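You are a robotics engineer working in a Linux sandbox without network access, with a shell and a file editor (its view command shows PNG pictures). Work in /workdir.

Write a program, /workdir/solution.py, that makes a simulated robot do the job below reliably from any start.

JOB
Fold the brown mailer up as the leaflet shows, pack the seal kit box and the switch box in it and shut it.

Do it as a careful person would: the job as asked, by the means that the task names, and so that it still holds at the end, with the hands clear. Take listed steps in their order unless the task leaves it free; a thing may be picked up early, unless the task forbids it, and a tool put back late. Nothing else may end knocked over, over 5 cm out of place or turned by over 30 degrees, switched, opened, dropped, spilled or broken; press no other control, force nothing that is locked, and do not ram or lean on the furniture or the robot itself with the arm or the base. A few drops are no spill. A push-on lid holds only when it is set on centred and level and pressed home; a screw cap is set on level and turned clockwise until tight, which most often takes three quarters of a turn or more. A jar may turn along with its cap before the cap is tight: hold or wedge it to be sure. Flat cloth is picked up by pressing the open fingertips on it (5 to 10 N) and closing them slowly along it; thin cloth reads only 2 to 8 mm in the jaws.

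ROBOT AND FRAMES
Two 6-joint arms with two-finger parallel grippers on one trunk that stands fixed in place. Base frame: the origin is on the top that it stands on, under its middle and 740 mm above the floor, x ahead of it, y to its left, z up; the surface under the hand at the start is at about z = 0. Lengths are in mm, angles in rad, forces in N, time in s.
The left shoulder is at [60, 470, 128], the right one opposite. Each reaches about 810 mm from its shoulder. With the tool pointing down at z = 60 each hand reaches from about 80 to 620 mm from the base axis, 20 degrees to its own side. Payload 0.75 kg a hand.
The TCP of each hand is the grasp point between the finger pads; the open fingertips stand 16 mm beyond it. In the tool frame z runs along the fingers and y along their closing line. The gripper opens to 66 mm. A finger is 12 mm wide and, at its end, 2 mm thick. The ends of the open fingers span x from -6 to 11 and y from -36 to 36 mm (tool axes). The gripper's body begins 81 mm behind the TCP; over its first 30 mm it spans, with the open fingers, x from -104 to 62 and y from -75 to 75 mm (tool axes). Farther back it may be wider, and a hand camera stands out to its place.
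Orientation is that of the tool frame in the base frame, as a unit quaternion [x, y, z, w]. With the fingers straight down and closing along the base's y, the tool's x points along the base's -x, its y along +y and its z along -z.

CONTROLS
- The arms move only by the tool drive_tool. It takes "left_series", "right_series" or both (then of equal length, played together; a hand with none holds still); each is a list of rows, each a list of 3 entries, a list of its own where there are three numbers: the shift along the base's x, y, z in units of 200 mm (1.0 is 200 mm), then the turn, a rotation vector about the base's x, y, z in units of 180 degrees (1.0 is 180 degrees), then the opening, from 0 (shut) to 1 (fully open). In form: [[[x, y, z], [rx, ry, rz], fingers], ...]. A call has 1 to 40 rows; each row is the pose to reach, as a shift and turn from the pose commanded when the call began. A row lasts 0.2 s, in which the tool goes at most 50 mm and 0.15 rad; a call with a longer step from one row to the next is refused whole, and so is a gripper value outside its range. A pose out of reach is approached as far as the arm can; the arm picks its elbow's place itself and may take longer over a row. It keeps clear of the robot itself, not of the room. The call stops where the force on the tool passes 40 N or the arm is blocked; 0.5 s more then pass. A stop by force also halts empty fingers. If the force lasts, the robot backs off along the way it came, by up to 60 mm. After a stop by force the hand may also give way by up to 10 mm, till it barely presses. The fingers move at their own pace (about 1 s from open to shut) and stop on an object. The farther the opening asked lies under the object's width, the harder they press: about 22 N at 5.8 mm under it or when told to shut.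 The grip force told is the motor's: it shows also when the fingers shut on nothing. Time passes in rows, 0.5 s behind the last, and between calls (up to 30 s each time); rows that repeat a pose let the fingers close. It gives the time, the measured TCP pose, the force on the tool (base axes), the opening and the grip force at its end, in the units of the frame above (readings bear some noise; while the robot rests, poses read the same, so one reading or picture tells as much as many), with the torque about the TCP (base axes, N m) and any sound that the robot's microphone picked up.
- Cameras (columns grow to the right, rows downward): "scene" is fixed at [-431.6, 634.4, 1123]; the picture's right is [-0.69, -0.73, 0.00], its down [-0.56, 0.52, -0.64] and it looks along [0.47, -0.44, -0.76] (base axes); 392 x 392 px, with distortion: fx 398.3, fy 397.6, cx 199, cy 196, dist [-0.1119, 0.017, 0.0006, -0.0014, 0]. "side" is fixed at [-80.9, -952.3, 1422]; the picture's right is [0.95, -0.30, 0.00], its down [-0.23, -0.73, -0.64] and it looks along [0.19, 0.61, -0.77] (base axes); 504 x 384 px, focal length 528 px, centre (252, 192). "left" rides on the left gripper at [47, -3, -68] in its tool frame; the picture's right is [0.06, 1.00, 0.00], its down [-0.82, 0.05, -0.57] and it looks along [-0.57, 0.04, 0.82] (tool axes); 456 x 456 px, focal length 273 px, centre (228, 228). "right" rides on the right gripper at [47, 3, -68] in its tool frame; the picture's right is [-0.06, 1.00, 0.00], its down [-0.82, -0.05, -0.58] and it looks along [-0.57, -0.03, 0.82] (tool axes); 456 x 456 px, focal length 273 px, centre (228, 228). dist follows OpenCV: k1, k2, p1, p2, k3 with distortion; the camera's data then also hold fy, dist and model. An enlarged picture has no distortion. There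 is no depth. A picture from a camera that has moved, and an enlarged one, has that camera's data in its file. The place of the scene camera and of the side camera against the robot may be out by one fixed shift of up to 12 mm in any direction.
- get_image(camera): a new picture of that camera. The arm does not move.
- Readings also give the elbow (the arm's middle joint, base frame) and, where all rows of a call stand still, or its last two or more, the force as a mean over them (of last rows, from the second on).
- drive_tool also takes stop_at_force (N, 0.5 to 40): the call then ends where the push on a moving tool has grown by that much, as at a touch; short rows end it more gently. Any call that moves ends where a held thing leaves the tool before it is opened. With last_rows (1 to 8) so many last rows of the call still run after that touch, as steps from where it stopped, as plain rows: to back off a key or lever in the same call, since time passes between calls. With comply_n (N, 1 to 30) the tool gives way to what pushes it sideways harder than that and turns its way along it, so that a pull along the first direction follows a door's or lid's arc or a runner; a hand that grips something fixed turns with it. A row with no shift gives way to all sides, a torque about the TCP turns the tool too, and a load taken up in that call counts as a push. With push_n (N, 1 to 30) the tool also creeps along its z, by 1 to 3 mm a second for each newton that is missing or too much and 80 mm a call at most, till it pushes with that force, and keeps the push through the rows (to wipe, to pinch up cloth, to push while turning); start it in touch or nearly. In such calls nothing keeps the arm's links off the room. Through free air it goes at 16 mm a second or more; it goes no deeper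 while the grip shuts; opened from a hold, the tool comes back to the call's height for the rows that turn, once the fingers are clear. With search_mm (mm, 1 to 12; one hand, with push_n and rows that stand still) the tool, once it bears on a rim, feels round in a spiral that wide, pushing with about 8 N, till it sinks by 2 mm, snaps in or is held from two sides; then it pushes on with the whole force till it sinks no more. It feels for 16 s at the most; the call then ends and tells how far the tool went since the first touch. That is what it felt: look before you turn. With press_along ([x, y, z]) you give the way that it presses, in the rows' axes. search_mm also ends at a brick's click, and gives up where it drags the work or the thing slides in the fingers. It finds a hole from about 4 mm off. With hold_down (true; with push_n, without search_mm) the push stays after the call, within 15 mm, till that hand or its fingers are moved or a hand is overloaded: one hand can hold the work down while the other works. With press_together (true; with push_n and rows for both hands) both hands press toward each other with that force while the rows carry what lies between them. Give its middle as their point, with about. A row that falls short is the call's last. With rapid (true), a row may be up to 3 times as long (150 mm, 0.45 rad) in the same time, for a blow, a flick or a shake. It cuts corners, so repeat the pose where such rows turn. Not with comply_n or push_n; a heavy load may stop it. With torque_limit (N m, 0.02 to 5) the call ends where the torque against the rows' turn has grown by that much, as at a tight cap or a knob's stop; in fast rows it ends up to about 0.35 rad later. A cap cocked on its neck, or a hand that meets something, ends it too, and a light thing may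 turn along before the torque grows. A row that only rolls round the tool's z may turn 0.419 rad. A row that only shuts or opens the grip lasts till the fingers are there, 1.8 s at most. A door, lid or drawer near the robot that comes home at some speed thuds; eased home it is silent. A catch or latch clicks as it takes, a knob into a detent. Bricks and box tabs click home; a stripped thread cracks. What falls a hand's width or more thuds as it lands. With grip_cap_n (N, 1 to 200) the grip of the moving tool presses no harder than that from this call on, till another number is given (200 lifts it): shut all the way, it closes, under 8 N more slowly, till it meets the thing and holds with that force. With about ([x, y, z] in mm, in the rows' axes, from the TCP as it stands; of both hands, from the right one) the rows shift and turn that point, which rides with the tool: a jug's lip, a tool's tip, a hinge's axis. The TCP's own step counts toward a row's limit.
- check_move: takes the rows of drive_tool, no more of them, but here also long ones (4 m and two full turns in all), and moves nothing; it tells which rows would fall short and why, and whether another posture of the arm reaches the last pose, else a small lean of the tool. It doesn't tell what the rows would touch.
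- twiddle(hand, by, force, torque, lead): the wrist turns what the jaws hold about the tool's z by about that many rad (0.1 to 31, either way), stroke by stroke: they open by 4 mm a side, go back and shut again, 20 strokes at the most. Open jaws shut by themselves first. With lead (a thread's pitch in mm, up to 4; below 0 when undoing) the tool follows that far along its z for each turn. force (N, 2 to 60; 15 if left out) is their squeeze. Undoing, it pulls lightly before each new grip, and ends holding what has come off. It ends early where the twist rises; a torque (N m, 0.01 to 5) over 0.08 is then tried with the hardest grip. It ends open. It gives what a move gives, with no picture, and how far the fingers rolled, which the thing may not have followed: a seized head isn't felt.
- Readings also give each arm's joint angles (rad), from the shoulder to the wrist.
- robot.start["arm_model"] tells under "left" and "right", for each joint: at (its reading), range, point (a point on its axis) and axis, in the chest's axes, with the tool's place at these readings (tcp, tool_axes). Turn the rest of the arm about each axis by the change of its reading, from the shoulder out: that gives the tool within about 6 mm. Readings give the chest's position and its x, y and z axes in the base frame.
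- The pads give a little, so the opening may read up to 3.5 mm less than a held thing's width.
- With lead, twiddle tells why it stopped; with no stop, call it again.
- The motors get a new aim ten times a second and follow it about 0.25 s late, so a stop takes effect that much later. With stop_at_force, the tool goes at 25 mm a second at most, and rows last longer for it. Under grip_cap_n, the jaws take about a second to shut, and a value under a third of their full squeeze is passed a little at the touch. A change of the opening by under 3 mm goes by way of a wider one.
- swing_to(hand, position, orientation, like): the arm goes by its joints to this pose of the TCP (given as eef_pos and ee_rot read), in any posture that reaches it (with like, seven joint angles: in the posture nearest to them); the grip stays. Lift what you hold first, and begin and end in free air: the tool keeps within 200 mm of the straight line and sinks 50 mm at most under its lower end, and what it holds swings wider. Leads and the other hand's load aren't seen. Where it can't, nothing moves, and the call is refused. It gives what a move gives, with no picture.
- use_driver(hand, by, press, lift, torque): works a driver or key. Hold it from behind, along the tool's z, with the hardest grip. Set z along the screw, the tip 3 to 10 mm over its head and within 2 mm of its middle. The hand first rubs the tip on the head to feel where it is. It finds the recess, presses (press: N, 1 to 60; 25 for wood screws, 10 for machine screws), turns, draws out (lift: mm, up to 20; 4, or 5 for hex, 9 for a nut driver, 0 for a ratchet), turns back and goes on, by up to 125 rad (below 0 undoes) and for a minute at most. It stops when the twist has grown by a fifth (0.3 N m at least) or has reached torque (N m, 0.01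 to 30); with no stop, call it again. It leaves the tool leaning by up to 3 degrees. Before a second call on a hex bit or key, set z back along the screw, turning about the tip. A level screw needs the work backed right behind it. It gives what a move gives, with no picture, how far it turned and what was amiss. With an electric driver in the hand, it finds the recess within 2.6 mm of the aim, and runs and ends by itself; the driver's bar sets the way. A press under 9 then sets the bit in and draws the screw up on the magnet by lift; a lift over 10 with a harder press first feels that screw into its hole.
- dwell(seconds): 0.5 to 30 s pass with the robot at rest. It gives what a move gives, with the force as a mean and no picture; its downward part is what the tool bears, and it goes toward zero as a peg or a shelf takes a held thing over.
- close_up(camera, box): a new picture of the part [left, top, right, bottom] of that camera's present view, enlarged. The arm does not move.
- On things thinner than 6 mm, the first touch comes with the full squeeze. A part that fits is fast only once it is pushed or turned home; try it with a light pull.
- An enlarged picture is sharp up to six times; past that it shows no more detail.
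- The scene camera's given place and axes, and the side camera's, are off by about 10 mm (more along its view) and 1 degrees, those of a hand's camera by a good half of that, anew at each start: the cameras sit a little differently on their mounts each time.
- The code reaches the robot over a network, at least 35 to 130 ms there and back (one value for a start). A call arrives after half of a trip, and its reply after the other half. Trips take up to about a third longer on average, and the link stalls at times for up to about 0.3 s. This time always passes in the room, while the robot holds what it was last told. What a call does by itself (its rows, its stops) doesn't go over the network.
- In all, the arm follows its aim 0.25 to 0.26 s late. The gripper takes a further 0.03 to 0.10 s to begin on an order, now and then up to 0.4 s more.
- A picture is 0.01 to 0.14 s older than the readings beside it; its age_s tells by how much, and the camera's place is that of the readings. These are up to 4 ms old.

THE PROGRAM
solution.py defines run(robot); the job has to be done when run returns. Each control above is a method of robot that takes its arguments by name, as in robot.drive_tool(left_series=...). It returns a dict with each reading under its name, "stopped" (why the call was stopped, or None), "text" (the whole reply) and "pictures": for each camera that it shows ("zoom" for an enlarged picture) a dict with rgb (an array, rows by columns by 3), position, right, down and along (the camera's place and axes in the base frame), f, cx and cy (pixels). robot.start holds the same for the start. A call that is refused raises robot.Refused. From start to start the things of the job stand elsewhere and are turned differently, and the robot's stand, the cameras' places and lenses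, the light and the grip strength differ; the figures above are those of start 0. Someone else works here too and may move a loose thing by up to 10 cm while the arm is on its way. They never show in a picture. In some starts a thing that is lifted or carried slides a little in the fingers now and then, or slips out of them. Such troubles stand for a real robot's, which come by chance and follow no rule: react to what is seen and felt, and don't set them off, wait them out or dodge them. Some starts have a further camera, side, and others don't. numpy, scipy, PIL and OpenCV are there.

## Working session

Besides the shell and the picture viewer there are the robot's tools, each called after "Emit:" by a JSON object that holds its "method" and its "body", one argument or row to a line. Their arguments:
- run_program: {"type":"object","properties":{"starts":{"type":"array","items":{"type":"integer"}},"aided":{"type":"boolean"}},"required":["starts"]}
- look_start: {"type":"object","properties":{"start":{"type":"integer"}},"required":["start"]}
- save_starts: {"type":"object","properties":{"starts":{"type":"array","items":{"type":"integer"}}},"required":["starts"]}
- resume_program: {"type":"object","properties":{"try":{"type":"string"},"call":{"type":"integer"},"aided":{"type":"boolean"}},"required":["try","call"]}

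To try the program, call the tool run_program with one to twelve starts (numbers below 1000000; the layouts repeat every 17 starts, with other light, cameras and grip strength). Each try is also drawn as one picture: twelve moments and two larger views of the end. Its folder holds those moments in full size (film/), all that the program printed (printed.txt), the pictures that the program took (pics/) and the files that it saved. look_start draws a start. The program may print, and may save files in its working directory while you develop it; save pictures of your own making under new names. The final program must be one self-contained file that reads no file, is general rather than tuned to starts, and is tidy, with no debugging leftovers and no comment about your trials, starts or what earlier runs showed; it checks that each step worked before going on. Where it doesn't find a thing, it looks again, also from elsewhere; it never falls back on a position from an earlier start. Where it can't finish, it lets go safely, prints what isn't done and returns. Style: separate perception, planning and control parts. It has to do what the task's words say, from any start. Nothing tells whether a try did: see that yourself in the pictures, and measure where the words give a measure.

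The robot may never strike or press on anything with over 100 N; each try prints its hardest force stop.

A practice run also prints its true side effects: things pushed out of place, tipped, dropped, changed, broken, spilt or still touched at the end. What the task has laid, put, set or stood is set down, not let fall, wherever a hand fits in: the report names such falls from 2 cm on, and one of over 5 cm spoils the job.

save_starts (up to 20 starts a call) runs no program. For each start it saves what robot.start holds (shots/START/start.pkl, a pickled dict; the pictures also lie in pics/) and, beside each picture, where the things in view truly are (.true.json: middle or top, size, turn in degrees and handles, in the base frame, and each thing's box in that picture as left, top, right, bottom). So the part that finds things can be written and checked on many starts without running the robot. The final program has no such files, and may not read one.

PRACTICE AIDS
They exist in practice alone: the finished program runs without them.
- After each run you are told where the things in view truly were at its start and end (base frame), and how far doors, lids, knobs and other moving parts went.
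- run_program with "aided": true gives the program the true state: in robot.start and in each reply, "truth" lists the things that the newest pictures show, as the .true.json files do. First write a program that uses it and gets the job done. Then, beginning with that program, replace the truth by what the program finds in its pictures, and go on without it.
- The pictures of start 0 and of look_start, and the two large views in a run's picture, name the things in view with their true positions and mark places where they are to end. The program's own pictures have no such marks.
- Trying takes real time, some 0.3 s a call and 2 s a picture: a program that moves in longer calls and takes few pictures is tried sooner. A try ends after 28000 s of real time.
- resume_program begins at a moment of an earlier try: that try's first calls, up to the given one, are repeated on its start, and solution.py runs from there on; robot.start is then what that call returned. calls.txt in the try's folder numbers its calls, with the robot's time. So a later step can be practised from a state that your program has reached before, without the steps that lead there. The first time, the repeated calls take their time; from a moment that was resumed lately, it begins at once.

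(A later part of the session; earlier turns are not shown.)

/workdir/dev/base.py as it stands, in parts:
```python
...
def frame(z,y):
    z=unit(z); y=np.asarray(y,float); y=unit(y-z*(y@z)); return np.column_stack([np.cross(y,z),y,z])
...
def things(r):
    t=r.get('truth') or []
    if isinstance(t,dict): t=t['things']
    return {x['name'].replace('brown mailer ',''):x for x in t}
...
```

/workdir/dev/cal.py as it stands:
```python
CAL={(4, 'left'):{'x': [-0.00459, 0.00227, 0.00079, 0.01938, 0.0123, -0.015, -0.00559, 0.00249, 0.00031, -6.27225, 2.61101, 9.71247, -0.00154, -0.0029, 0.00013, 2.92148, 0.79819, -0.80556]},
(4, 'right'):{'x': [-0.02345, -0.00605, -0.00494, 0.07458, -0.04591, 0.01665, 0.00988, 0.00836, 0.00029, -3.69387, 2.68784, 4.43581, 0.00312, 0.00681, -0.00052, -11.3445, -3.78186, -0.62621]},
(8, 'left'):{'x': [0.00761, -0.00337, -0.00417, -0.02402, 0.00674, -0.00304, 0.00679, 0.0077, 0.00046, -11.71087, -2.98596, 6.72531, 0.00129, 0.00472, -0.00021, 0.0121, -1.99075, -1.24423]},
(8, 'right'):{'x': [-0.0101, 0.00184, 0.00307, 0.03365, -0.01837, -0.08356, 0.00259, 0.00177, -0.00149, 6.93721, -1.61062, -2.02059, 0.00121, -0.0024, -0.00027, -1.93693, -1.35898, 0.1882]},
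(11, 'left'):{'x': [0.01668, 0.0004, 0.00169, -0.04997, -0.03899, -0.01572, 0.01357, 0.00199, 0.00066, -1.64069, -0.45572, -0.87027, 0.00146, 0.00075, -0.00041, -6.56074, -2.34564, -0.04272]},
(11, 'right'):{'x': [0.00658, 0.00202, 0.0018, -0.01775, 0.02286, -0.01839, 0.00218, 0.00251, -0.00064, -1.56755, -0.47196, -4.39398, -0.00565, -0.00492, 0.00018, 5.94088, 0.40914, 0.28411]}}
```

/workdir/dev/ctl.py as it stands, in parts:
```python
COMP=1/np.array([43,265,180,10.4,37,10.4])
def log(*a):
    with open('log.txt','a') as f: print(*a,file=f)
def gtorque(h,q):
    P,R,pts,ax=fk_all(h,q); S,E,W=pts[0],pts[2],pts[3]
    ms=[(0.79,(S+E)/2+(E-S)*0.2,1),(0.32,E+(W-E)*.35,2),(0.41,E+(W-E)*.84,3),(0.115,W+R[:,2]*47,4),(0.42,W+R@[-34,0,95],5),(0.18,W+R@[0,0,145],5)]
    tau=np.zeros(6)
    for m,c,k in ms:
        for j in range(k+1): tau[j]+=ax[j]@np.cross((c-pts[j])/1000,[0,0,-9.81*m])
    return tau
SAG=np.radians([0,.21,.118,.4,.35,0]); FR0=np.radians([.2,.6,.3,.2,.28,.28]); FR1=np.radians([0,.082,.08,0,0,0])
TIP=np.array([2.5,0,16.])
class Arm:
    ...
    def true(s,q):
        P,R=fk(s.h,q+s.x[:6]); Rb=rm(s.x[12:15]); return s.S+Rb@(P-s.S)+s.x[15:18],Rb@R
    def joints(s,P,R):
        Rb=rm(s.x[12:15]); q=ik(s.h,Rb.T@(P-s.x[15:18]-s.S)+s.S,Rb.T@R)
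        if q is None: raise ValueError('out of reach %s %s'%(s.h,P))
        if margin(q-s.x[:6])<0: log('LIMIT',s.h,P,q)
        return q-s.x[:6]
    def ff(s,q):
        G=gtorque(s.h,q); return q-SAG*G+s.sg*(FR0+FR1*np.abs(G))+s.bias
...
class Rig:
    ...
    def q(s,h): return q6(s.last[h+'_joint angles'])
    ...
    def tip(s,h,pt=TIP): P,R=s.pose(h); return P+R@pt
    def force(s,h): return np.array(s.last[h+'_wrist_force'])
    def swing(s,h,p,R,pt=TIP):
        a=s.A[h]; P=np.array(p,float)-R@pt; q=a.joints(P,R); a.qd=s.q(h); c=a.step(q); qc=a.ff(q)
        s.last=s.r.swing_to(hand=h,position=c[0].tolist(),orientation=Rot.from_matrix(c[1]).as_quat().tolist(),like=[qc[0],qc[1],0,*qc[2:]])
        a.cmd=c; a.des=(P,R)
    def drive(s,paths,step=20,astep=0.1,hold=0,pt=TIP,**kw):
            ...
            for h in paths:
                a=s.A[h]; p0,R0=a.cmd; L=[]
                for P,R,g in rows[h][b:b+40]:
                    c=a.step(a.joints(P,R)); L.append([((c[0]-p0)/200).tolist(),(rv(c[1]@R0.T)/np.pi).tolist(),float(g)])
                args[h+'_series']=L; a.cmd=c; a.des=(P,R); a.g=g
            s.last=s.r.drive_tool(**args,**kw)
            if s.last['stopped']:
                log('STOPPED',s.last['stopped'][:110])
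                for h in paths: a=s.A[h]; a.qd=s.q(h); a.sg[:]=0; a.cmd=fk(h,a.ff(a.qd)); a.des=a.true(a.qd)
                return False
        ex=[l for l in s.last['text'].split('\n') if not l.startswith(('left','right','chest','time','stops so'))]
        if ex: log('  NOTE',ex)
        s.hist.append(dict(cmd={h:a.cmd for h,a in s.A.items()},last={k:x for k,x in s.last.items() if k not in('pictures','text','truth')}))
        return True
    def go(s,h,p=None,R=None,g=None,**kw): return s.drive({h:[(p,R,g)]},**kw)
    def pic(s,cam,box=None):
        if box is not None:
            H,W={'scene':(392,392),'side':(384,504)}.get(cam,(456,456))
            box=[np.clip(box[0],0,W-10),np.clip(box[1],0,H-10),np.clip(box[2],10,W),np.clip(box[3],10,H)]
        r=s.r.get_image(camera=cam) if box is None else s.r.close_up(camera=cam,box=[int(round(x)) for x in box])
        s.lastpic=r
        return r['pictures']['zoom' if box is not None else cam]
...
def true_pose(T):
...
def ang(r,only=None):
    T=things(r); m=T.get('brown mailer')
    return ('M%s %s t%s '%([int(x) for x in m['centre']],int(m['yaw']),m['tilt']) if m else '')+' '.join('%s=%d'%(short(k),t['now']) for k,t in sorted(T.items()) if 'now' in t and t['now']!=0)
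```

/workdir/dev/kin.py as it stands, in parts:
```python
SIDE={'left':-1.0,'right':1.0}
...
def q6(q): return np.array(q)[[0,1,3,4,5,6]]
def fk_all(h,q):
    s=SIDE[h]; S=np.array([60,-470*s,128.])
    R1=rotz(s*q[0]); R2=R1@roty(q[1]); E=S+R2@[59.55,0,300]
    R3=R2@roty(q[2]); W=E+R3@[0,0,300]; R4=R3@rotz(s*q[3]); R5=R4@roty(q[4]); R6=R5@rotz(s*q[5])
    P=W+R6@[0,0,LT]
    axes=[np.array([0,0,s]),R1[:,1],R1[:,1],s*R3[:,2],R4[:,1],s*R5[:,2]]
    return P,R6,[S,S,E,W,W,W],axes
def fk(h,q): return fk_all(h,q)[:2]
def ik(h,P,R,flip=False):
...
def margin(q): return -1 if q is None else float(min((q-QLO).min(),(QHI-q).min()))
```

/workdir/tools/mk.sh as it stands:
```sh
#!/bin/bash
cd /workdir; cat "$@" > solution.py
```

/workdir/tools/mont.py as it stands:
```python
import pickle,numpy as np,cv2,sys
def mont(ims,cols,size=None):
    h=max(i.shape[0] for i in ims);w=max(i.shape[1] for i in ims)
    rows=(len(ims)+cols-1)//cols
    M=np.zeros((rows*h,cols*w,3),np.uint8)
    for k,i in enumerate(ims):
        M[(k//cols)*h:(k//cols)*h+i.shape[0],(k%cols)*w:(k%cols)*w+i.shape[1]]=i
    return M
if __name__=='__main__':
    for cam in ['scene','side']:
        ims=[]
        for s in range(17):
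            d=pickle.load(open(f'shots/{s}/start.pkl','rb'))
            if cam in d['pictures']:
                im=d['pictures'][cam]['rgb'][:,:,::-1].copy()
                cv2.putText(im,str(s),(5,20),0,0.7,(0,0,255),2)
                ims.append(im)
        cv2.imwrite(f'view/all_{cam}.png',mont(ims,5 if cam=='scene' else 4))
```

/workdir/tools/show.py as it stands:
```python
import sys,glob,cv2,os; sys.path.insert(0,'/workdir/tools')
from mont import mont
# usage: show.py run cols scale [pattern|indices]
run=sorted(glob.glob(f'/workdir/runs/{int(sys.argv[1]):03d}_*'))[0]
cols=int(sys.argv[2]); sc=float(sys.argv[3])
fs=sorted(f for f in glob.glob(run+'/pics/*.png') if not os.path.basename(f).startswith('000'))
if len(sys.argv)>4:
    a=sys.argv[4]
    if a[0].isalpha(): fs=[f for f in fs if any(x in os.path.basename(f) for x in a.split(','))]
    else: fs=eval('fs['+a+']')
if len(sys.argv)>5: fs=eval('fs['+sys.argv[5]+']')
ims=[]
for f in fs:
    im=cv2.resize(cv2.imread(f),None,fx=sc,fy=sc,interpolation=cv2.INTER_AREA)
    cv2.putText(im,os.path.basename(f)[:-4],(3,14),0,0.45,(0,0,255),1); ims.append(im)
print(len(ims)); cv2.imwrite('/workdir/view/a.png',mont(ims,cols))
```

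Emit:
{"method": "run_program", "body": {
  "starts": [11],
  "aided": true
}}

```text
start 11: the program ran to its end; ended at 55 s after 42 calls; force stops 1, the hardest at 51 N; side effects: none; picture: runs/008_start11/film.png
truly, at the start (base frame, mm): brown mailer middle [149.0, 117.0, 2.0], turned -73.0 degrees; seal kit box middle [509.0, -143.0, 10.0], turned 15.0 degrees; brown mailer inside top [153.0, 118.0, 3.0], turned -73.0 degrees; switch box middle [363.0, -149.0, 11.0], turned 144.0 degrees; brown mailer lid middle [330.0, 173.0, 2.0], turned to -0.0 degrees (shut 90.0, open 0.0); brown mailer back wall middle [240.0, 146.0, 2.0], turned to -0.0 degrees (shut 90.0, open 0.0); brown mailer tuck flap middle [416.0, 200.0, 2.0], turned to -0.0 degrees (shut 90.0, open 0.0); brown mailer left lid wing middle [297.0, 281.0, 2.0], turned to 0.0 degrees (shut 90.0, open 0.0); brown mailer right lid wing middle [364.0, 66.0, 2.0], turned to 0.0 degrees (shut 90.0, open 0.0); brown mailer left back ear middle [202.0, 262.0, 2.0], turned to 0.0 degrees (shut 90.0, open 0.0); brown mailer right back ear middle [275.0, 28.0, 2.0], turned to 0.0 degrees (shut 90.0, open 0.0); mailer leaflet middle [542.0, 269.0, 133.0], turned -80.0 degrees; brown mailer left outer wall middle [110.0, 244.0, 2.0], turned to 0.0 degrees (shut 90.0, open 0.0); brown mailer right outer wall middle [188.0, -9.0, 2.0], turned to 0.0 degrees (shut 90.0, open 0.0); brown mailer left wall top middle [98.0, 279.0, 2.0], turned to 0.0 degrees (shut 90.0, open 0.0); brown mailer right wall top middle [200.0, -45.0, 2.0], turned to 0.0 degrees (shut 90.0, open 0.0)
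truly, at the end (base frame, mm): brown mailer middle [144.0, 145.0, 2.0], turned -74.0 degrees; seal kit box middle [509.0, -143.0, 10.0], turned 15.0 degrees; brown mailer inside top [148.0, 146.0, 3.0], turned -74.0 degrees; switch box middle [363.0, -149.0, 11.0], turned 144.0 degrees; brown mailer right inner wall middle [199.0, -54.0, 2.0], turned to -0.0 degrees (shut 90.0, open 0.0); brown mailer right wall top middle [190.0, -18.0, 2.0], turned to 0.0 degrees (shut 90.0, open 0.0); brown mailer back wall middle [236.0, 171.0, 2.0], turned to -0.0 degrees (shut 90.0, open 0.0); brown mailer right outer wall middle [180.0, 18.0, 2.0], turned to 0.4 degrees (shut 90.0, open 0.0); brown mailer front wall middle [52.0, 120.0, 2.0], turned to 0.0 degrees (shut 90.0, open 0.0); brown mailer left outer wall middle [108.0, 273.0, 2.0], turned to 0.0 degrees (shut 90.0, open 0.0); brown mailer left back ear middle [202.0, 289.0, 2.0], turned to 0.0 degrees (shut 90.0, open 0.0); brown mailer right back ear middle [268.0, 52.0, 2.0], turned to 0.0 degrees (shut 90.0, open 0.0); brown mailer right front ear middle [86.0, 2.0, 2.0], turned to 0.0 degrees (shut 90.0, open 0.0); brown mailer left front ear middle [20.0, 238.0, 2.0], turned to 0.0 degrees (shut 90.0, open 0.0); brown mailer left wall top middle [98.0, 309.0, 2.0], turned to -0.0 degrees (shut 90.0, open 0.0); brown mailer lid middle [327.0, 196.0, 2.0], turned to -0.0 degrees (shut 90.0, open 0.0)
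truly, parts that move: brown mailer lid turns from 90 (shut) to 0 (open) degrees: -0 at the start, -0 to -0 on the way, -0 at the end; brown mailer back wall turns from 90 (shut) to 0 (open) degrees: -0 at the start, -0 to -0 on the way, -0 at the end; brown mailer tuck flap turns from 90 (shut) to 0 (open) degrees: -0 at the start, -0 to -0 on the way, -0 at the end; brown mailer left lid wing turns from 90 (shut) to 0 (open) degrees: 0 at the start, 0 to 0 on the way, 0 at the end; brown mailer right lid wing turns from 90 (shut) to 0 (open) degrees: 0 at the start, 0 to 0 on the way, 0 at the end; brown mailer left back ear turns from 90 (shut) to 0 (open) degrees: 0 at the start, 0 to 0 on the way, 0 at the end; brown mailer right back ear turns from 90 (shut) to 0 (open) degrees: 0 at the start, 0 to 0 on the way, 0 at the end; brown mailer left outer wall turns from 90 (shut) to 0 (open) degrees: 0 at the start, 0 to 0 on the way, 0 at the end
```

```bash
cd /workdir; cat runs/008*/log.txt; python3 tools/show.py 8 4 0.7
```

```text
LIMIT left [155.8 162.4  91.7] [ 1.2 -0.3  2.5  0.1  0.3  3.1]
LIMIT left [155.8 162.4  91.7] [ 1.2 -0.3  2.5  0.1  0.3  3.1]
LIMIT left [155.8 162.4  91.7] [ 1.2 -0.3  2.5  0.1  0.3  3.1]
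LIMIT left [155.8 162.4  91.7] [ 1.2 -0.3  2.5  0.1  0.3  3.1]
6.7 L [19.5 30.7 79. ] [ 2.  -3.2 -1. ] M[149, 117, 2] -73 t0 
LIMIT left [155.8 162.4  84.2] [ 1.2 -0.3  2.5  0.1  0.3  3.1]
LIMIT left [155.8 162.4  76.7] [ 1.2 -0.3  2.5  0.1  0.3  3. ]
9.0 L20 [19.1 31.2 19.3] [ 1.5 -0.1  2.1] M[149, 117, 2] -73 t0 
9.8 L5 [19.2 30.6 16.2] [1.8 0.1 0.8] M[149, 117, 2] -73 t0 
10.7 Lf4 [21.5 34.3 11.1] [0.7 0.  0.8] M[149, 117, 2] -73 t0 
11.5 Lf8 [22.5 38.9  6.7] [ 0.2 -1.3  3.6] M[149, 117, 2] -73 t0 
12.5 Lf12 [22.8 39.   6.6] [ 1.3 -3.8  7.9] M[149, 117, 2] -73 t0 
13.5 Lf16 [23.  39.7  5.6] [ 4.7 -4.8 13.8] M[149, 118, 2] -73 t0 
14.5 Lf8 [19.3 37.7  8.7] [-0.2 -0.8 -3. ] M[148, 118, 2] -73 t0 
19.1 R15 [  -1.1 -254.9   14.5] [-0.2  0.1  0.8] M[148, 118, 2] -73 t0 
20.1 R5 [  -1.3 -255.2    5.2] [0.6 0.7 1.8] M[148, 118, 2] -73 t0 
20.9 R2 [  -0.4 -254.7    1.4] [ 0.8 -0.3  2.4] M[148, 118, 2] -73 t0 
21.7 R0 [  -1.  -254.     0.4] [ 0.9 -0.6  4. ] M[148, 118, 2] -73 t0 
22.6 Rf3 [  -0.9 -254.6   -0.1] [1.9 5.4 8.2] M[148, 118, 2] -73 t0 
23.4 Rf6 [  -0.8 -255.    -0.6] [ 3.  10.  13.6] M[148, 118, 2] -73 t0 
24.9 Rv-245 [  -0.5 -254.6   -0. ] [ -2.9 -22.6  27.9] M[148, 118, 2] -73 t0 
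STOPPED stopped in row 2 (right hand): the force on the tool passed its limit at 51 N (the readings are from after the
25.9 Rv-238 [  -0.1 -254.3   -0. ] [-1.2 -1.9  5.2] M[148, 118, 2] -73 t0 
28.2 Rv-232 [   2.4 -233.4    0.1] [-1.1 -8.8  8.1] M[147, 124, 2] -73 t0 
29.4 Rv-225 [   1.9 -226.2    0.5] [-1.6 -8.4  7.9] M[146, 131, 2] -73 t0 
30.8 Rv-215 [   1.3 -217.    -0.1] [-0.9 -6.9  7.4] M[145, 141, 2] -74 t0 
32.4 Ra10 [   1.3 -202.2   27.4] [-0.1  0.2 -2.3] M[144, 145, 2] -74 t0 row=0
33.6 Ra20 [   2.8 -197.6   46.6] [-0.3 -0.4 -3.8] M[144, 145, 2] -74 t0 row=0
34.8 Ra30 [   3.2 -190.    65.2] [-0.2 -1.3 -2.8] M[144, 145, 2] -74 t0 row=0
36.3 Ra45 [   1.5 -170.4   90.3] [-0.7  0.1 -2.2] M[144, 145, 2] -74 t0 row=0
37.7 Ra60 [   3.2 -146.6  108.3] [-1.7 -3.8  0.8] M[144, 145, 2] -74 t0 row=0
39.4 Ra45 [   2.7 -170.2   89.5] [ 1.6  4.  -0.7] M[144, 145, 2] -74 t0 row=0
40.8 Ra30 [   2.9 -189.8   65.9] [1.1 1.6 2.3] M[144, 145, 2] -74 t0 row=0
42.2 Ra15 [   1.8 -201.8   37.6] [0.4 0.6 2. ] M[144, 145, 2] -74 t0 row=0
43.7 Ra3 [   2.6 -205.7   13.1] [1.6 1.4 2.6] M[144, 145, 2] -74 t0 row=0
47.3 dwell [   2.3 -205.9   12.2] [ 0.4 -0.1  1.7] M[144, 145, 2] -74 t0 row=0
50.9 dwell [   2.6 -207.    11.5] [-0.2 -0.2  1.1] M[144, 145, 2] -74 t0 row=0
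54.5 dwell [   2.2 -207.8   10. ] [0.5 1.1 0.9] M[144, 145, 2] -74 t0 row=0
8
```

View /workdir/view/a.png

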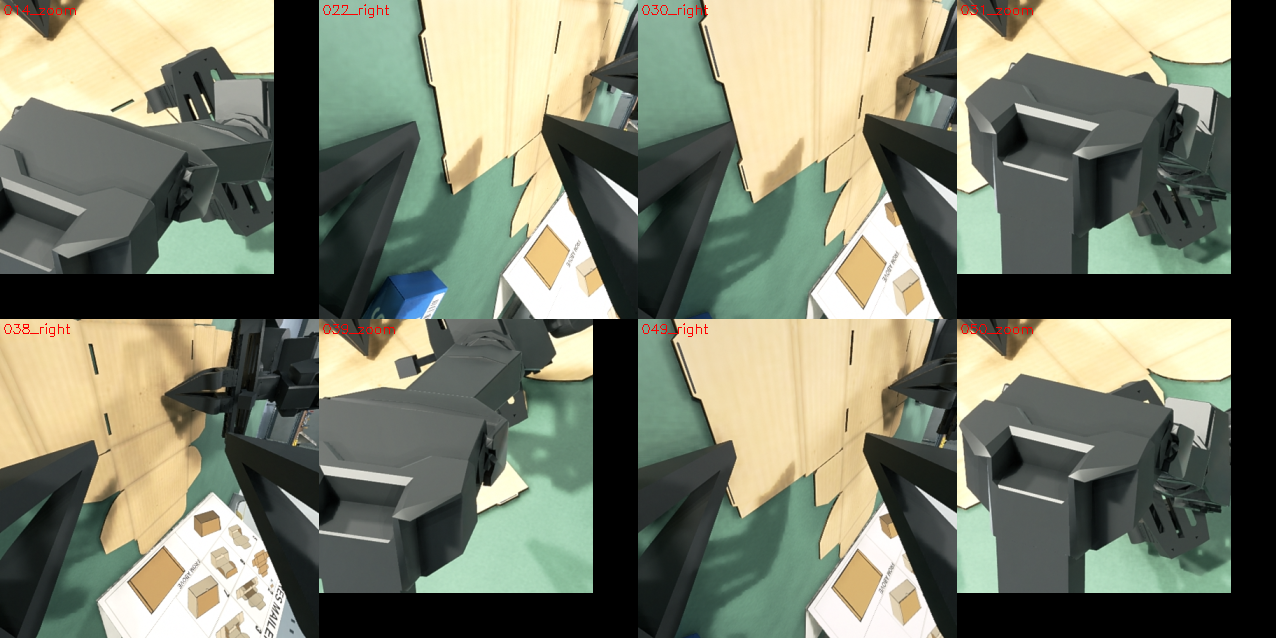

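```bash
cd /workdir; cat >> tools/lib.py <<'E'
exec(open('/workdir/dev/ctl.py').read())
def jac(h,q):
    P,R,pts,ax=fk_all(h,q); return np.array([np.r_[np.cross(a,(P-p)/1000),a] for p,a in zip(pts,ax)]).T
def rundir(n): return sorted(glob.glob(f'/workdir/runs/{int(n):03d}_*'))[0]
E
cat > tools/t6.py <<'E'
exec(open('/workdir/tools/lib.py').read())
np.set_printoptions(precision=2,linewidth=200)
H=pickle.load(open(rundir(8)+'/hist.pkl','rb'))
for h,rg in (('left',range(0,9)),('right',range(8,15))):
    for i in rg:
        d=H[i]; l=d['last']; q=q6(l[h+'_joint angles']); qc=ik(h,*d['cmd'][h]); G=gtorque(h,q)
        print(h[0],l['time'],'q',q,'E',np.degrees(q-qc-SAG*G),'T',jac(h,q).T@np.r_[l[h+'_wrist_force'],l[h+'_ft_torque']])
E
python3 tools/t6.py
```

```text
l 6.7 q [ 1.22 -0.31  2.52  0.13  0.36  3.03] E [-0.33  0.79 -0.25  0.83 -0.05 -2.61] T [-0.17  0.17 -0.92 -0.1  -0.52 -0.08]
l 9.0 q [ 1.22 -0.12  2.6   0.47  0.1   2.7 ] E [-0.2  -0.88 -0.45  1.08  0.69 -1.56] T [-0.39 -0.65 -0.78 -0.01 -0.31 -0.  ]
l 9.8 q [ 1.22 -0.11  2.6   0.66  0.08  2.51] E [  -0.19   -3.5    -1.12 -111.4    -0.13  110.96] T [-0.48 -0.21 -0.35 -0.03 -0.22 -0.02]
l 10.7 q [ 1.21 -0.1   2.61  0.62  0.07  2.54] E [  -0.48   -3.21   -1.09 -113.4     0.86  112.85] T [-0.27 -0.35 -0.4   0.01 -0.28  0.02]
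l 11.5 q [ 1.21 -0.09  2.62  0.47  0.07  2.7 ] E [  -0.48   -3.21   -0.94 -121.93    1.4   121.73] T [ 0.06 -1.34 -1.62  0.03 -0.58  0.01]
l 12.5 q [ 1.22 -0.09  2.62  0.36  0.07  2.8 ] E [  -0.37   -3.5    -1.25 -127.65    1.88  127.52] T [-0.04 -3.11 -4.08  0.06 -1.62  0.02]
l 13.5 q [ 1.22 -0.09  2.62  0.17  0.07  2.93] E [  -0.19   -3.67   -1.5  -138.88    2.31  134.85] T [-0.67 -5.27 -6.68 -0.26 -2.87 -0.26]
l 14.5 q [ 1.22 -0.1   2.62  0.4   0.08  2.77] E [   0.09   -1.8    -0.21 -125.88    1.18  125.74] T [0.13 0.84 0.54 0.01 0.2  0.01]
l 19.1 q [ 1.22 -0.1   2.61  0.45  0.08  2.72] E [   0.03   -1.92   -0.5  -122.96    1.18  123.05] T [ 0.06  0.51  0.17 -0.04  0.05 -0.04]
r 19.1 q [ 0.79  0.15  2.32  1.42  0.74 -0.63] E [-0.02 -1.   -0.46 -0.44  0.21  0.24] T [ 0.13 -0.3  -0.2   0.11  0.23  0.01]
r 20.1 q [ 0.79  0.18  2.32  1.45  0.73 -0.68] E [-0.04 -1.15 -0.51 -0.87  0.23  0.68] T [ 0.01 -0.72 -0.78  0.22  0.25 -0.02]
r 20.9 q [ 0.79  0.19  2.32  1.47  0.73 -0.7 ] E [-0.04 -0.89 -0.6  -0.5   0.2   0.27] T [-0.25 -0.88 -0.7   0.21  0.23  0.01]
r 21.7 q [ 0.79  0.2   2.33  1.48  0.73 -0.7 ] E [ 0.07 -1.08 -0.54 -0.43  0.19  0.58] T [-0.31 -1.37 -0.96  0.26  0.34  0.03]
r 22.6 q [ 0.79  0.2   2.33  1.47  0.73 -0.71] E [ 0.07 -1.32 -0.78  1.16  0.59  0.39] T [ 0.21 -3.51 -4.01  1.36  0.89  0.07]
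r 23.4 q [ 0.79  0.19  2.33  1.47  0.72 -0.71] E [ 0.18 -1.61 -1.02  2.28  0.83  0.3 ] T [ 0.6  -5.97 -7.    2.24  1.45  0.  ]
r 24.9 q [ 0.8   0.19  2.32  1.45  0.72 -0.67] E [-1.24 -2.34  0.48 -0.26  1.35  1.19] T [-2.6  -7.73  0.64 -0.4   2.01  0.33]
```

```bash
cd /workdir; python3 - <<'E'
s=open('dev/ctl.py').read()
s=s.replace("COMP=1/np.array([43,265,180,10.4,37,10.4])","COMP=1/np.array([130,490,600,42,100,20])")
s=s.replace("a.sg[:]=0; a.cmd=fk(h,a.ff(a.qd)); a.des=a.true(a.qd)","a.sg[:]=0; a.bias[:]=0; a.cmd=fk(h,a.qd); a.des=a.true(a.qd)")
s=s.replace("if margin(q-s.x[:6])<0: log('LIMIT',s.h,P,q)","if (margin(q-s.x[:6])<0 or q[4]-s.x[4]<0.2) and not getattr(s,'warned',0)%10: log('LIMIT',s.h,P,q)\n        if margin(q-s.x[:6])<0 or q[4]-s.x[4]<0.2: s.warned=getattr(s,'warned',0)+1")
open('dev/ctl.py','w').write(s)
E
cat > dev/e4.py <<'E'
def run(robot):
    B=Rig(robot,{h:CAL[11,h]['x'] for h in SIDE}); B.fixed=robot.start['pictures']
    c,M=true_pose(things(robot.start)); W=lambda u,v,w: c+M@[u,v,w]; Wi=lambda P: M.T@(P-c)
    def tool(z,y): return M@frame(z,y)
    def st(tag,h,pt=TIP): log('%.1f'%B.last['time'],tag,Wi(B.tip(h,pt)),B.force(h),ang(B.last))
    B.swing('right',[300,-300,200],frame([0,0,-1],[0,1,0]))
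    t=np.radians(12); RL=tool([0,-np.sin(t),-np.cos(t)],[0,1,0])
    B.swing('left',W(20,50,80),RL); B.go('left',g=0,hold=2); st('L','left')
    for z in (20,4): B.go('left',W(20,50,z),step=8); st('L%d'%z,'left')
    for f in (6,14): B.A['left'].load=np.array([0,0,-f]); B.go('left'); st('Lf%d'%f,'left')
    F=np.array([2.5,-33.5,16])
    for tilt,u,vh,r in [(10,0,-98,141),(30,0,-98,141),(20,-90,-95,57),(20,90,-95,57)]:
        t=np.radians(tilt); RR=tool([0,np.sin(t),-np.cos(t)],[0,1,0]); log('== tilt',tilt,u)
        B.go('right',W(u,vh-r-6,100),RR,pt=F)
        for z in (10,0): B.go('right',W(u,vh-r-6,z),pt=F,step=20 if z else 4); st('R%d'%z,'right',F)
        B.pic('right')
        for d in (0,4): B.go('right',W(u,vh-r+d,0),pt=F,step=2); st('in%d'%d,'right',F)
        for a in (3,8,15,30,45):
            B.drive({'right':[(W(u,vh-(r-4)*np.cos(np.radians(a)),(r-4)*np.sin(np.radians(a))),)]},pt=F,step=5); st('Ra%d'%a,'right',F)
            if a==15: B.pic('right')
        B.pic('right')
        B.go('right',B.tip('right',F)+M@[0,-40,30],pt=F); st('rel','right',F)
        B.go('right',W(u,vh-r-6,140),pt=F)
        for k in range(2): B.last=robot.dwell(seconds=3); st('dwell','right',F)
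    pickle.dump(B.hist,open('hist.pkl','wb'))
E
tools/mk.sh dev/base.py dev/kin.py dev/cal.py dev/ctl.py dev/e4.py
```

```text
(no output)
```

Emit:
{"method": "run_program", "body": {
  "starts": [11],
  "aided": true
}}

```text
start 11: the program ran to its end; ended at 108 s after 75 calls; force stops 0; side effects: sp box is still touched; picture: runs/009_start11/film.png
truly, at the start (base frame, mm): brown mailer middle [149.0, 117.0, 2.0], turned -73.0 degrees; seal kit box middle [509.0, -143.0, 10.0], turned 15.0 degrees; brown mailer inside top [153.0, 118.0, 3.0], turned -73.0 degrees; switch box middle [363.0, -149.0, 11.0], turned 144.0 degrees; brown mailer lid middle [330.0, 173.0, 2.0], turned to -0.0 degrees (shut 90.0, open 0.0); brown mailer back wall middle [240.0, 146.0, 2.0], turned to -0.0 degrees (shut 90.0, open 0.0); brown mailer tuck flap middle [416.0, 200.0, 2.0], turned to -0.0 degrees (shut 90.0, open 0.0); brown mailer left lid wing middle [297.0, 281.0, 2.0], turned to 0.0 degrees (shut 90.0, open 0.0); brown mailer right lid wing middle [364.0, 66.0, 2.0], turned to 0.0 degrees (shut 90.0, open 0.0); brown mailer left back ear middle [202.0, 262.0, 2.0], turned to 0.0 degrees (shut 90.0, open 0.0); brown mailer right back ear middle [275.0, 28.0, 2.0], turned to 0.0 degrees (shut 90.0, open 0.0); mailer leaflet middle [542.0, 269.0, 133.0], turned -80.0 degrees; brown mailer left outer wall middle [110.0, 244.0, 2.0], turned to 0.0 degrees (shut 90.0, open 0.0); brown mailer right outer wall middle [188.0, -9.0, 2.0], turned to 0.0 degrees (shut 90.0, open 0.0); brown mailer left wall top middle [98.0, 279.0, 2.0], turned to 0.0 degrees (shut 90.0, open 0.0); brown mailer right wall top middle [200.0, -45.0, 2.0], turned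 to 0.0 degrees (shut 90.0, open 0.0)
truly, at the end (base frame, mm): brown mailer middle [149.0, 119.0, 2.0], turned -73.0 degrees; seal kit box middle [509.0, -143.0, 10.0], turned 15.0 degrees; brown mailer inside top [152.0, 120.0, 3.0], turned -73.0 degrees; switch box middle [363.0, -149.0, 11.0], turned 144.0 degrees; brown mailer left outer wall middle [109.0, 245.0, 2.0], turned to 0.0 degrees (shut 90.0, open 0.0); brown mailer back wall middle [240.0, 147.0, 2.0], turned to 0.0 degrees (shut 90.0, open 0.0); brown mailer left back ear middle [202.0, 264.0, 2.0], turned to 0.0 degrees (shut 90.0, open 0.0); brown mailer left wall top middle [98.0, 281.0, 2.0], turned to -0.0 degrees (shut 90.0, open 0.0); brown mailer front wall middle [58.0, 90.0, 2.0], turned to 0.0 degrees (shut 90.0, open 0.0); brown mailer left front ear middle [22.0, 208.0, 2.0], turned to 0.0 degrees (shut 90.0, open 0.0); brown mailer left inner wall middle [87.0, 316.0, 2.0], turned to -0.0 degrees (shut 90.0, open 0.0); brown mailer right back ear middle [275.0, 30.0, 2.0], turned to 0.6 degrees (shut 90.0, open 0.0); brown mailer lid middle [329.0, 175.0, 2.0], turned to -0.0 degrees (shut 90.0, open 0.0); brown mailer left lid wing middle [297.0, 282.0, 2.0], turned to 0.0 degrees (shut 90.0, open 0.0); brown mailer right outer wall middle [188.0, -8.0, 2.0], turned to 0.0 degrees (shut 90.0, open 0.0); brown mailer right wall top middle [199.0, -44.0, 2.0], turned to 0.5 degrees (shut 90.0, open 0.0)
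truly, parts that move: brown mailer lid turns from 90 (shut) to 0 (open) degrees: -0 at the start, -0 to -0 on the way, -0 at the end; brown mailer back wall turns from 90 (shut) to 0 (open) degrees: -0 at the start, -0 to -0 on the way, 0 at the end; brown mailer tuck flap turns from 90 (shut) to 0 (open) degrees: -0 at the start, -0 to -0 on the way, -0 at the end; brown mailer left lid wing turns from 90 (shut) to 0 (open) degrees: 0 at the start, 0 to 0 on the way, 0 at the end; brown mailer right lid wing turns from 90 (shut) to 0 (open) degrees: 0 at the start, 0 to 0 on the way, -0 at the end; brown mailer left back ear turns from 90 (shut) to 0 (open) degrees: 0 at the start, 0 to 0 on the way, 0 at the end; brown mailer right back ear turns from 90 (shut) to 0 (open) degrees: 0 at the start, 0 to 5.6 on the way, 0.6 at the end; brown mailer left outer wall turns from 90 (shut) to 0 (open) degrees: 0 at the start, 0 to 0 on the way, 0 at the end
```

```bash
cd /workdir; cat runs/009*/log.txt; python3 tools/show.py 9 6 0.55
```

```text
6.3 L [18.9 51.  78.8] [ 1.  -3.1 -0.6] M[149, 117, 2] -73 t0 
8.6 L20 [19.1 51.  19.6] [-0.5  0.2  2.1] M[149, 117, 2] -73 t0 
9.6 L4 [19.8 50.2  4.6] [ 1.2 -0.3  1.7] M[149, 117, 2] -73 t0 
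10.4 Lf6 [19.3 50.9  3.7] [ 1.5 -3.5  6. ] M[149, 117, 2] -73 t0 
11.2 Lf14 [19.8 50.9  3.7] [ 2.6 -3.3  9.8] M[149, 117, 2] -73 t0 
== tilt 10 0
16.1 R10 [  -1.2 -244.9   10.4] [1.6 1.1 2.7] M[149, 117, 2] -73 t0 
17.4 R0 [  -0.7 -244.1    0.7] [1.4 0.6 7. ] M[149, 117, 2] -73 t0 
18.7 in0 [  -0.  -239.2    0.3] [-1.5 -4.3 -0.5] M[149, 117, 2] -73 t0 
20.0 in4 [   1.2 -238.5    1. ] [-2.  -8.8  2.7] M[149, 118, 2] -73 t0 
21.0 Ra3 [   0.2 -238.3    6.1] [-0.2 -5.  -2.6] M[149, 118, 2] -73 t0 riw=0 row=1 rwt=0
22.2 Ra8 [   0.5 -237.6   16.9] [-0.6 -5.4 -2.5] M[149, 118, 2] -73 t0 riw=3 row=3 rwt=3
23.6 Ra15 [   1.3 -233.6   34.4] [ 1.3 -3.9 -3.4] M[149, 118, 2] -73 t0 riw=7 row=6 rwt=7
26.0 Ra30 [   0.9 -216.6   68.8] [-0.6 -0.8 -3.6] M[149, 118, 2] -73 t0 riw=0 row=0 rwt=0
28.3 Ra45 [   0.8 -195.    97.5] [-1.4 -6.  -1.7] M[149, 118, 2] -73 t0 riw=0 row=0 rwt=0
29.6 rel [   0.7 -234.7  126.7] [2.3 5.2 0.9] M[149, 118, 2] -73 t0 riw=0 row=0 rwt=0
34.2 dwell [  -0.9 -246.5  139.3] [ 2.3  3.4 -0.3] M[149, 118, 2] -73 t0 riw=0 row=0 rwt=0
37.8 dwell [  -1.  -247.2  139.5] [ 1.2  3.4 -0.2] M[149, 118, 2] -73 t0 riw=0 row=0 rwt=0
== tilt 30 0
40.9 R10 [  -1.4 -246.3   11.5] [0.8 0.9 2.2] M[149, 118, 2] -73 t0 riw=0 row=0 rwt=0
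42.1 R0 [  -1.1 -244.8    0.9] [ 2.1 -3.5  8.4] M[149, 118, 2] -73 t0 riw=0 row=0 rwt=0
43.5 in0 [   1.4 -239.9    1.2] [ -3.8 -10.4   8.5] M[149, 118, 2] -73 t0 riw=0 row=0 rwt=0
44.5 in4 [   2.2 -238.1    0.5] [ -1.3 -10.6   5.6] M[149, 118, 2] -73 t0 riw=0 row=0 rwt=0
45.5 Ra3 [   3.  -238.     6.2] [ 0.5 -3.8 -2.6] M[149, 118, 2] -73 t0 riw=0 row=1 rwt=0
46.7 Ra8 [   2.  -235.6   18. ] [-0.7 -0.2 -3.3] M[149, 118, 2] -73 t0 riw=0 rwt=0
48.2 Ra15 [  -0.4 -229.    35.9] [ 0.   0.3 -3.1] M[149, 118, 2] -73 t0 riw=0 rwt=0
50.6 Ra30 [   0.3 -217.    69.9] [ 0.4 -0.4 -2.9] M[149, 118, 2] -73 t0 riw=0 rwt=0
52.8 Ra45 [  -0.4 -195.    97. ] [-1.6 -4.4 -0.8] M[149, 118, 2] -73 t0 riw=0 rwt=0
54.1 rel [  -1.6 -235.3  125.6] [2.8 4.3 0.9] M[149, 118, 2] -73 t0 riw=0 rwt=0
58.6 dwell [   0.5 -244.6  141.1] [ 0.2  1.6 -2.3] M[149, 118, 2] -73 t0 riw=0 rwt=0
62.2 dwell [   1.6 -244.8  142.5] [ 0.2  2.4 -1.2] M[149, 118, 2] -73 t0 riw=0 rwt=0
== tilt 20 -90
65.9 R10 [ -92.1 -156.9   10.5] [0.6 1.2 2.2] M[149, 118, 2] -73 t0 riw=0 rwt=0
67.1 R0 [ -92.5 -156.7    0.3] [ 1.  -2.  10.5] M[149, 118, 2] -73 t0 riw=0 rwt=0
68.5 in0 [ -89.9 -153.4    0.4] [-0.2 -7.5  2.9] M[149, 118, 2] -73 t0 riw=0 rwt=0
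69.5 in4 [ -90.2 -151.3    0.8] [  0.7 -12.6   6. ] M[149, 118, 2] -73 t0 riw=0 rwt=0
70.4 Ra3 [ -89.7 -150.9    2.7] [ 1.  -7.7 -1.6] M[149, 118, 2] -73 t0 rfe=1 riw=0 rwt=0
71.2 Ra8 [ -90.2 -151.5    3. ] [ 1.2 -5.5 -3.1] M[149, 118, 2] -73 t0 rfe=2 riw=0 rwt=0
72.3 Ra15 [ -90.1 -150.5    9.9] [ 0.7 -5.9 -3.7] M[148, 118, 2] -73 t0 rfe=9 riw=0 rwt=0
73.6 Ra30 [ -89.6 -140.8   26.9] [-0.4  0.4 -2.6] M[148, 118, 2] -73 t0 riw=0 rwt=0
74.9 Ra45 [ -89.8 -132.2   39.1] [ 0.2 -4.8 -0.1] M[148, 118, 2] -73 t0 riw=0 rwt=0
76.2 rel [ -89.6 -172.7   69.3] [ 0.6  5.2 -1. ] M[148, 118, 2] -73 t0 riw=0 rwt=0
81.2 dwell [ -89.3 -157.7  142.9] [-0.4  0.7 -2.8] M[148, 118, 2] -73 t0 
84.8 dwell [ -89.6 -157.2  144.3] [ 0.6  0.2 -2.1] M[148, 119, 2] -73 t0 
== tilt 20 90
89.2 R10 [  90.  -157.5   10.9] [-0.2  1.8  1.1] M[148, 119, 2] -73 t0 riw=0 rwt=0
90.4 R0 [  90.6 -158.1    0.9] [1.8 0.6 6.6] M[148, 119, 2] -73 t0 riw=0 rwt=0
91.8 in0 [  90.8 -151.8    0.9] [-4.  -5.2 -0.1] M[148, 119, 2] -73 t0 riw=0 rwt=0
92.8 in4 [  91.5 -151.2    0.9] [-2.2 -9.4  0.3] M[148, 119, 2] -73 t0 riw=0 rwt=0
93.8 Ra3 [  91.8 -150.4    3.9] [ 1.5 -2.  -2.8] M[148, 119, 2] -73 t0 rbe=2 riw=0 rwt=0
94.6 Ra8 [  92.4 -150.5    6.3] [-0.8 -3.5 -3.6] M[149, 119, 2] -73 t0 rbe=5 riw=0 rwt=0
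95.6 Ra15 [  91.3 -145.8   15.4] [-0.3 -0.9 -3.2] M[149, 119, 2] -73 t0 rbe=0 riw=0 rwt=0
97.0 Ra30 [  90.3 -140.7   28.6] [-0.4 -0.7 -3. ] M[149, 119, 2] -73 t0 rbe=0 riw=0 rwt=0
98.2 Ra45 [  90.3 -131.5   38.2] [-3.8 -6.3 -0.3] M[149, 119, 2] -73 t0 rbe=0 riw=0 rwt=0
99.7 rel [  90.5 -172.    68.1] [2.8 5.5 0. ] M[149, 119, 2] -73 t0 rbe=0 riw=0 rwt=0
104.8 dwell [  89.9 -157.8  145.3] [-2.5 -3.6 -2. ] M[149, 119, 2] -73 t0 rbe=0 rwt=0
108.4 dwell [  90.  -157.7  145.6] [-1.2 -2.  -0.5] M[149, 119, 2] -73 t0 rbe=0 rwt=0
12
```

View /workdir/view/a.png

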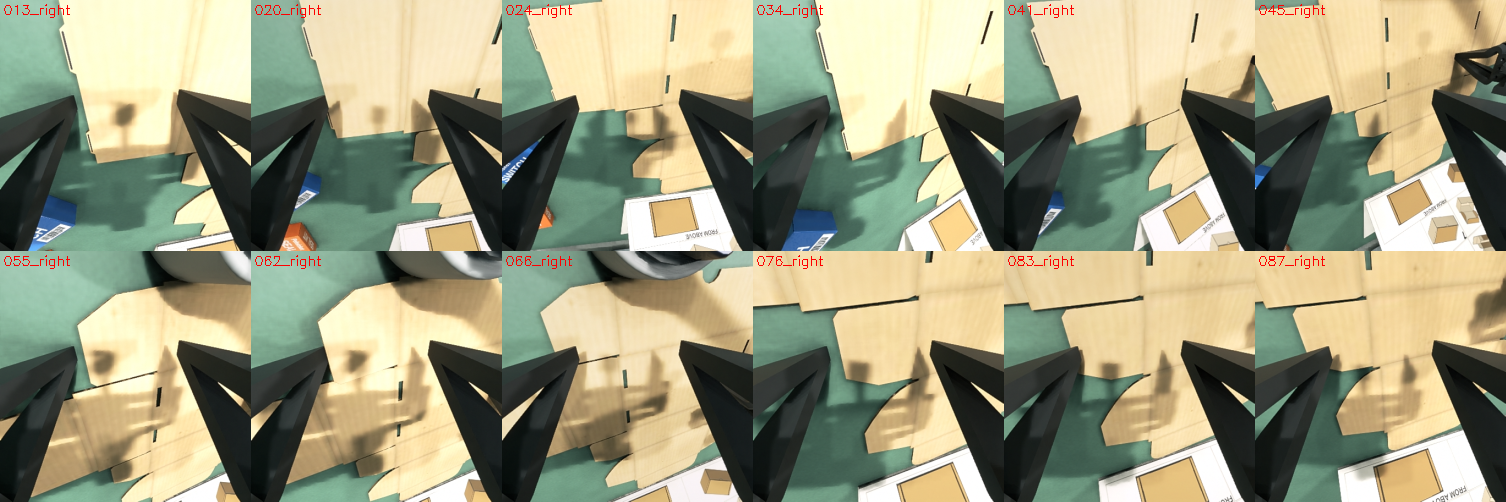

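```bash
cd /workdir; sed -i "s/'%s=%d'%(short(k),t\['now'\]) for k,t in sorted(T.items()) if 'now' in t and t\['now'\]!=0/'%s=%g'%(short(k),round(t['now'],1) if abs(t['now'])<10 else round(t['now'])) for k,t in sorted(T.items()) if 'now' in t and abs(t['now'])>0.25/" dev/ctl.py
cat > dev/e4.py <<'E'
def run(robot):
    S=4 if things(robot.start)['brown mailer']['centre'][0]>155 else 11
    B=Rig(robot,{h:CAL[S,h]['x'] for h in SIDE}); B.fixed=robot.start['pictures']
    c,M=true_pose(things(robot.start)); W=lambda u,v,w: c+M@[u,v,w]; Wi=lambda P: M.T@(P-c)
    def tool(z,y): return M@frame(z,y)
    def st(tag,h,pt=TIP): log('%.0f'%B.last['time'],tag,Wi(B.tip(h,pt)),B.force(h).round(),ang(B.last))
    B.swing('right',[300,-300,200],frame([0,0,-1],[0,1,0]))
    t=np.radians(15); RL=tool([0,-np.sin(t),-np.cos(t)],[0,1,0])
    B.swing('left',W(40,85,80),RL); B.drive({'left':[(W(40,85,20),None,0),(W(40,85,4),)]},step=10)
    B.A['left'].load=np.array([0,0,-20]); B.go('left'); st('Lf','left')
    F=np.array([2.5,-33.5,16]); A=B.A['right']
    for tilt,u,vh,r,fr,rot in [(15,90,-95,57,8,1),(15,90,-95,57,8,1)] if S==11 else [(10,90,-95,57,12,0),(10,90,-95,57,12,0)]:
        def RR(t): t=np.radians(t); return tool([0,np.sin(t),-np.cos(t)],[0,1,0])
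        log('== tilt',tilt,u)
        B.go('right',W(u,vh-r-5,60),RR(tilt),pt=F)
        B.drive({'right':[(W(u,vh-r-5,8),),(W(u,vh-r-5,4),),(W(u,vh-r-5,0.5),)]},pt=F); st('R','right',F)
        B.pic('right')
        B.go('right',W(u,vh-r,0.5),pt=F,step=2); A.load=M@[0,fr,0]; B.go('right',pt=F); st('in','right',F)
        for a in (8,16,24,32,40,50):
            ar=np.radians(a); A.load=M@[0,fr*np.cos(ar),-fr*np.sin(ar)]
            B.drive({'right':[(W(u,vh-r*np.cos(ar),r*np.sin(ar)),RR(tilt-rot*a*.8))]},pt=F,step=4); st('Ra%d'%a,'right',F)
            if a==16: B.pic('right',[60,100,200,240])
        B.pic('right'); A.load=np.zeros(3)
        B.go('right',B.tip('right',F)+M@[0,-30,25],pt=F); st('rel','right',F)
        for k in range(2): B.last=robot.dwell(seconds=3); st('dwell','right',F)
    pickle.dump(B.hist,open('hist.pkl','wb'))
E
tools/mk.sh dev/base.py dev/kin.py dev/cal.py dev/ctl.py dev/e4.py
```

```text
(no output)
```

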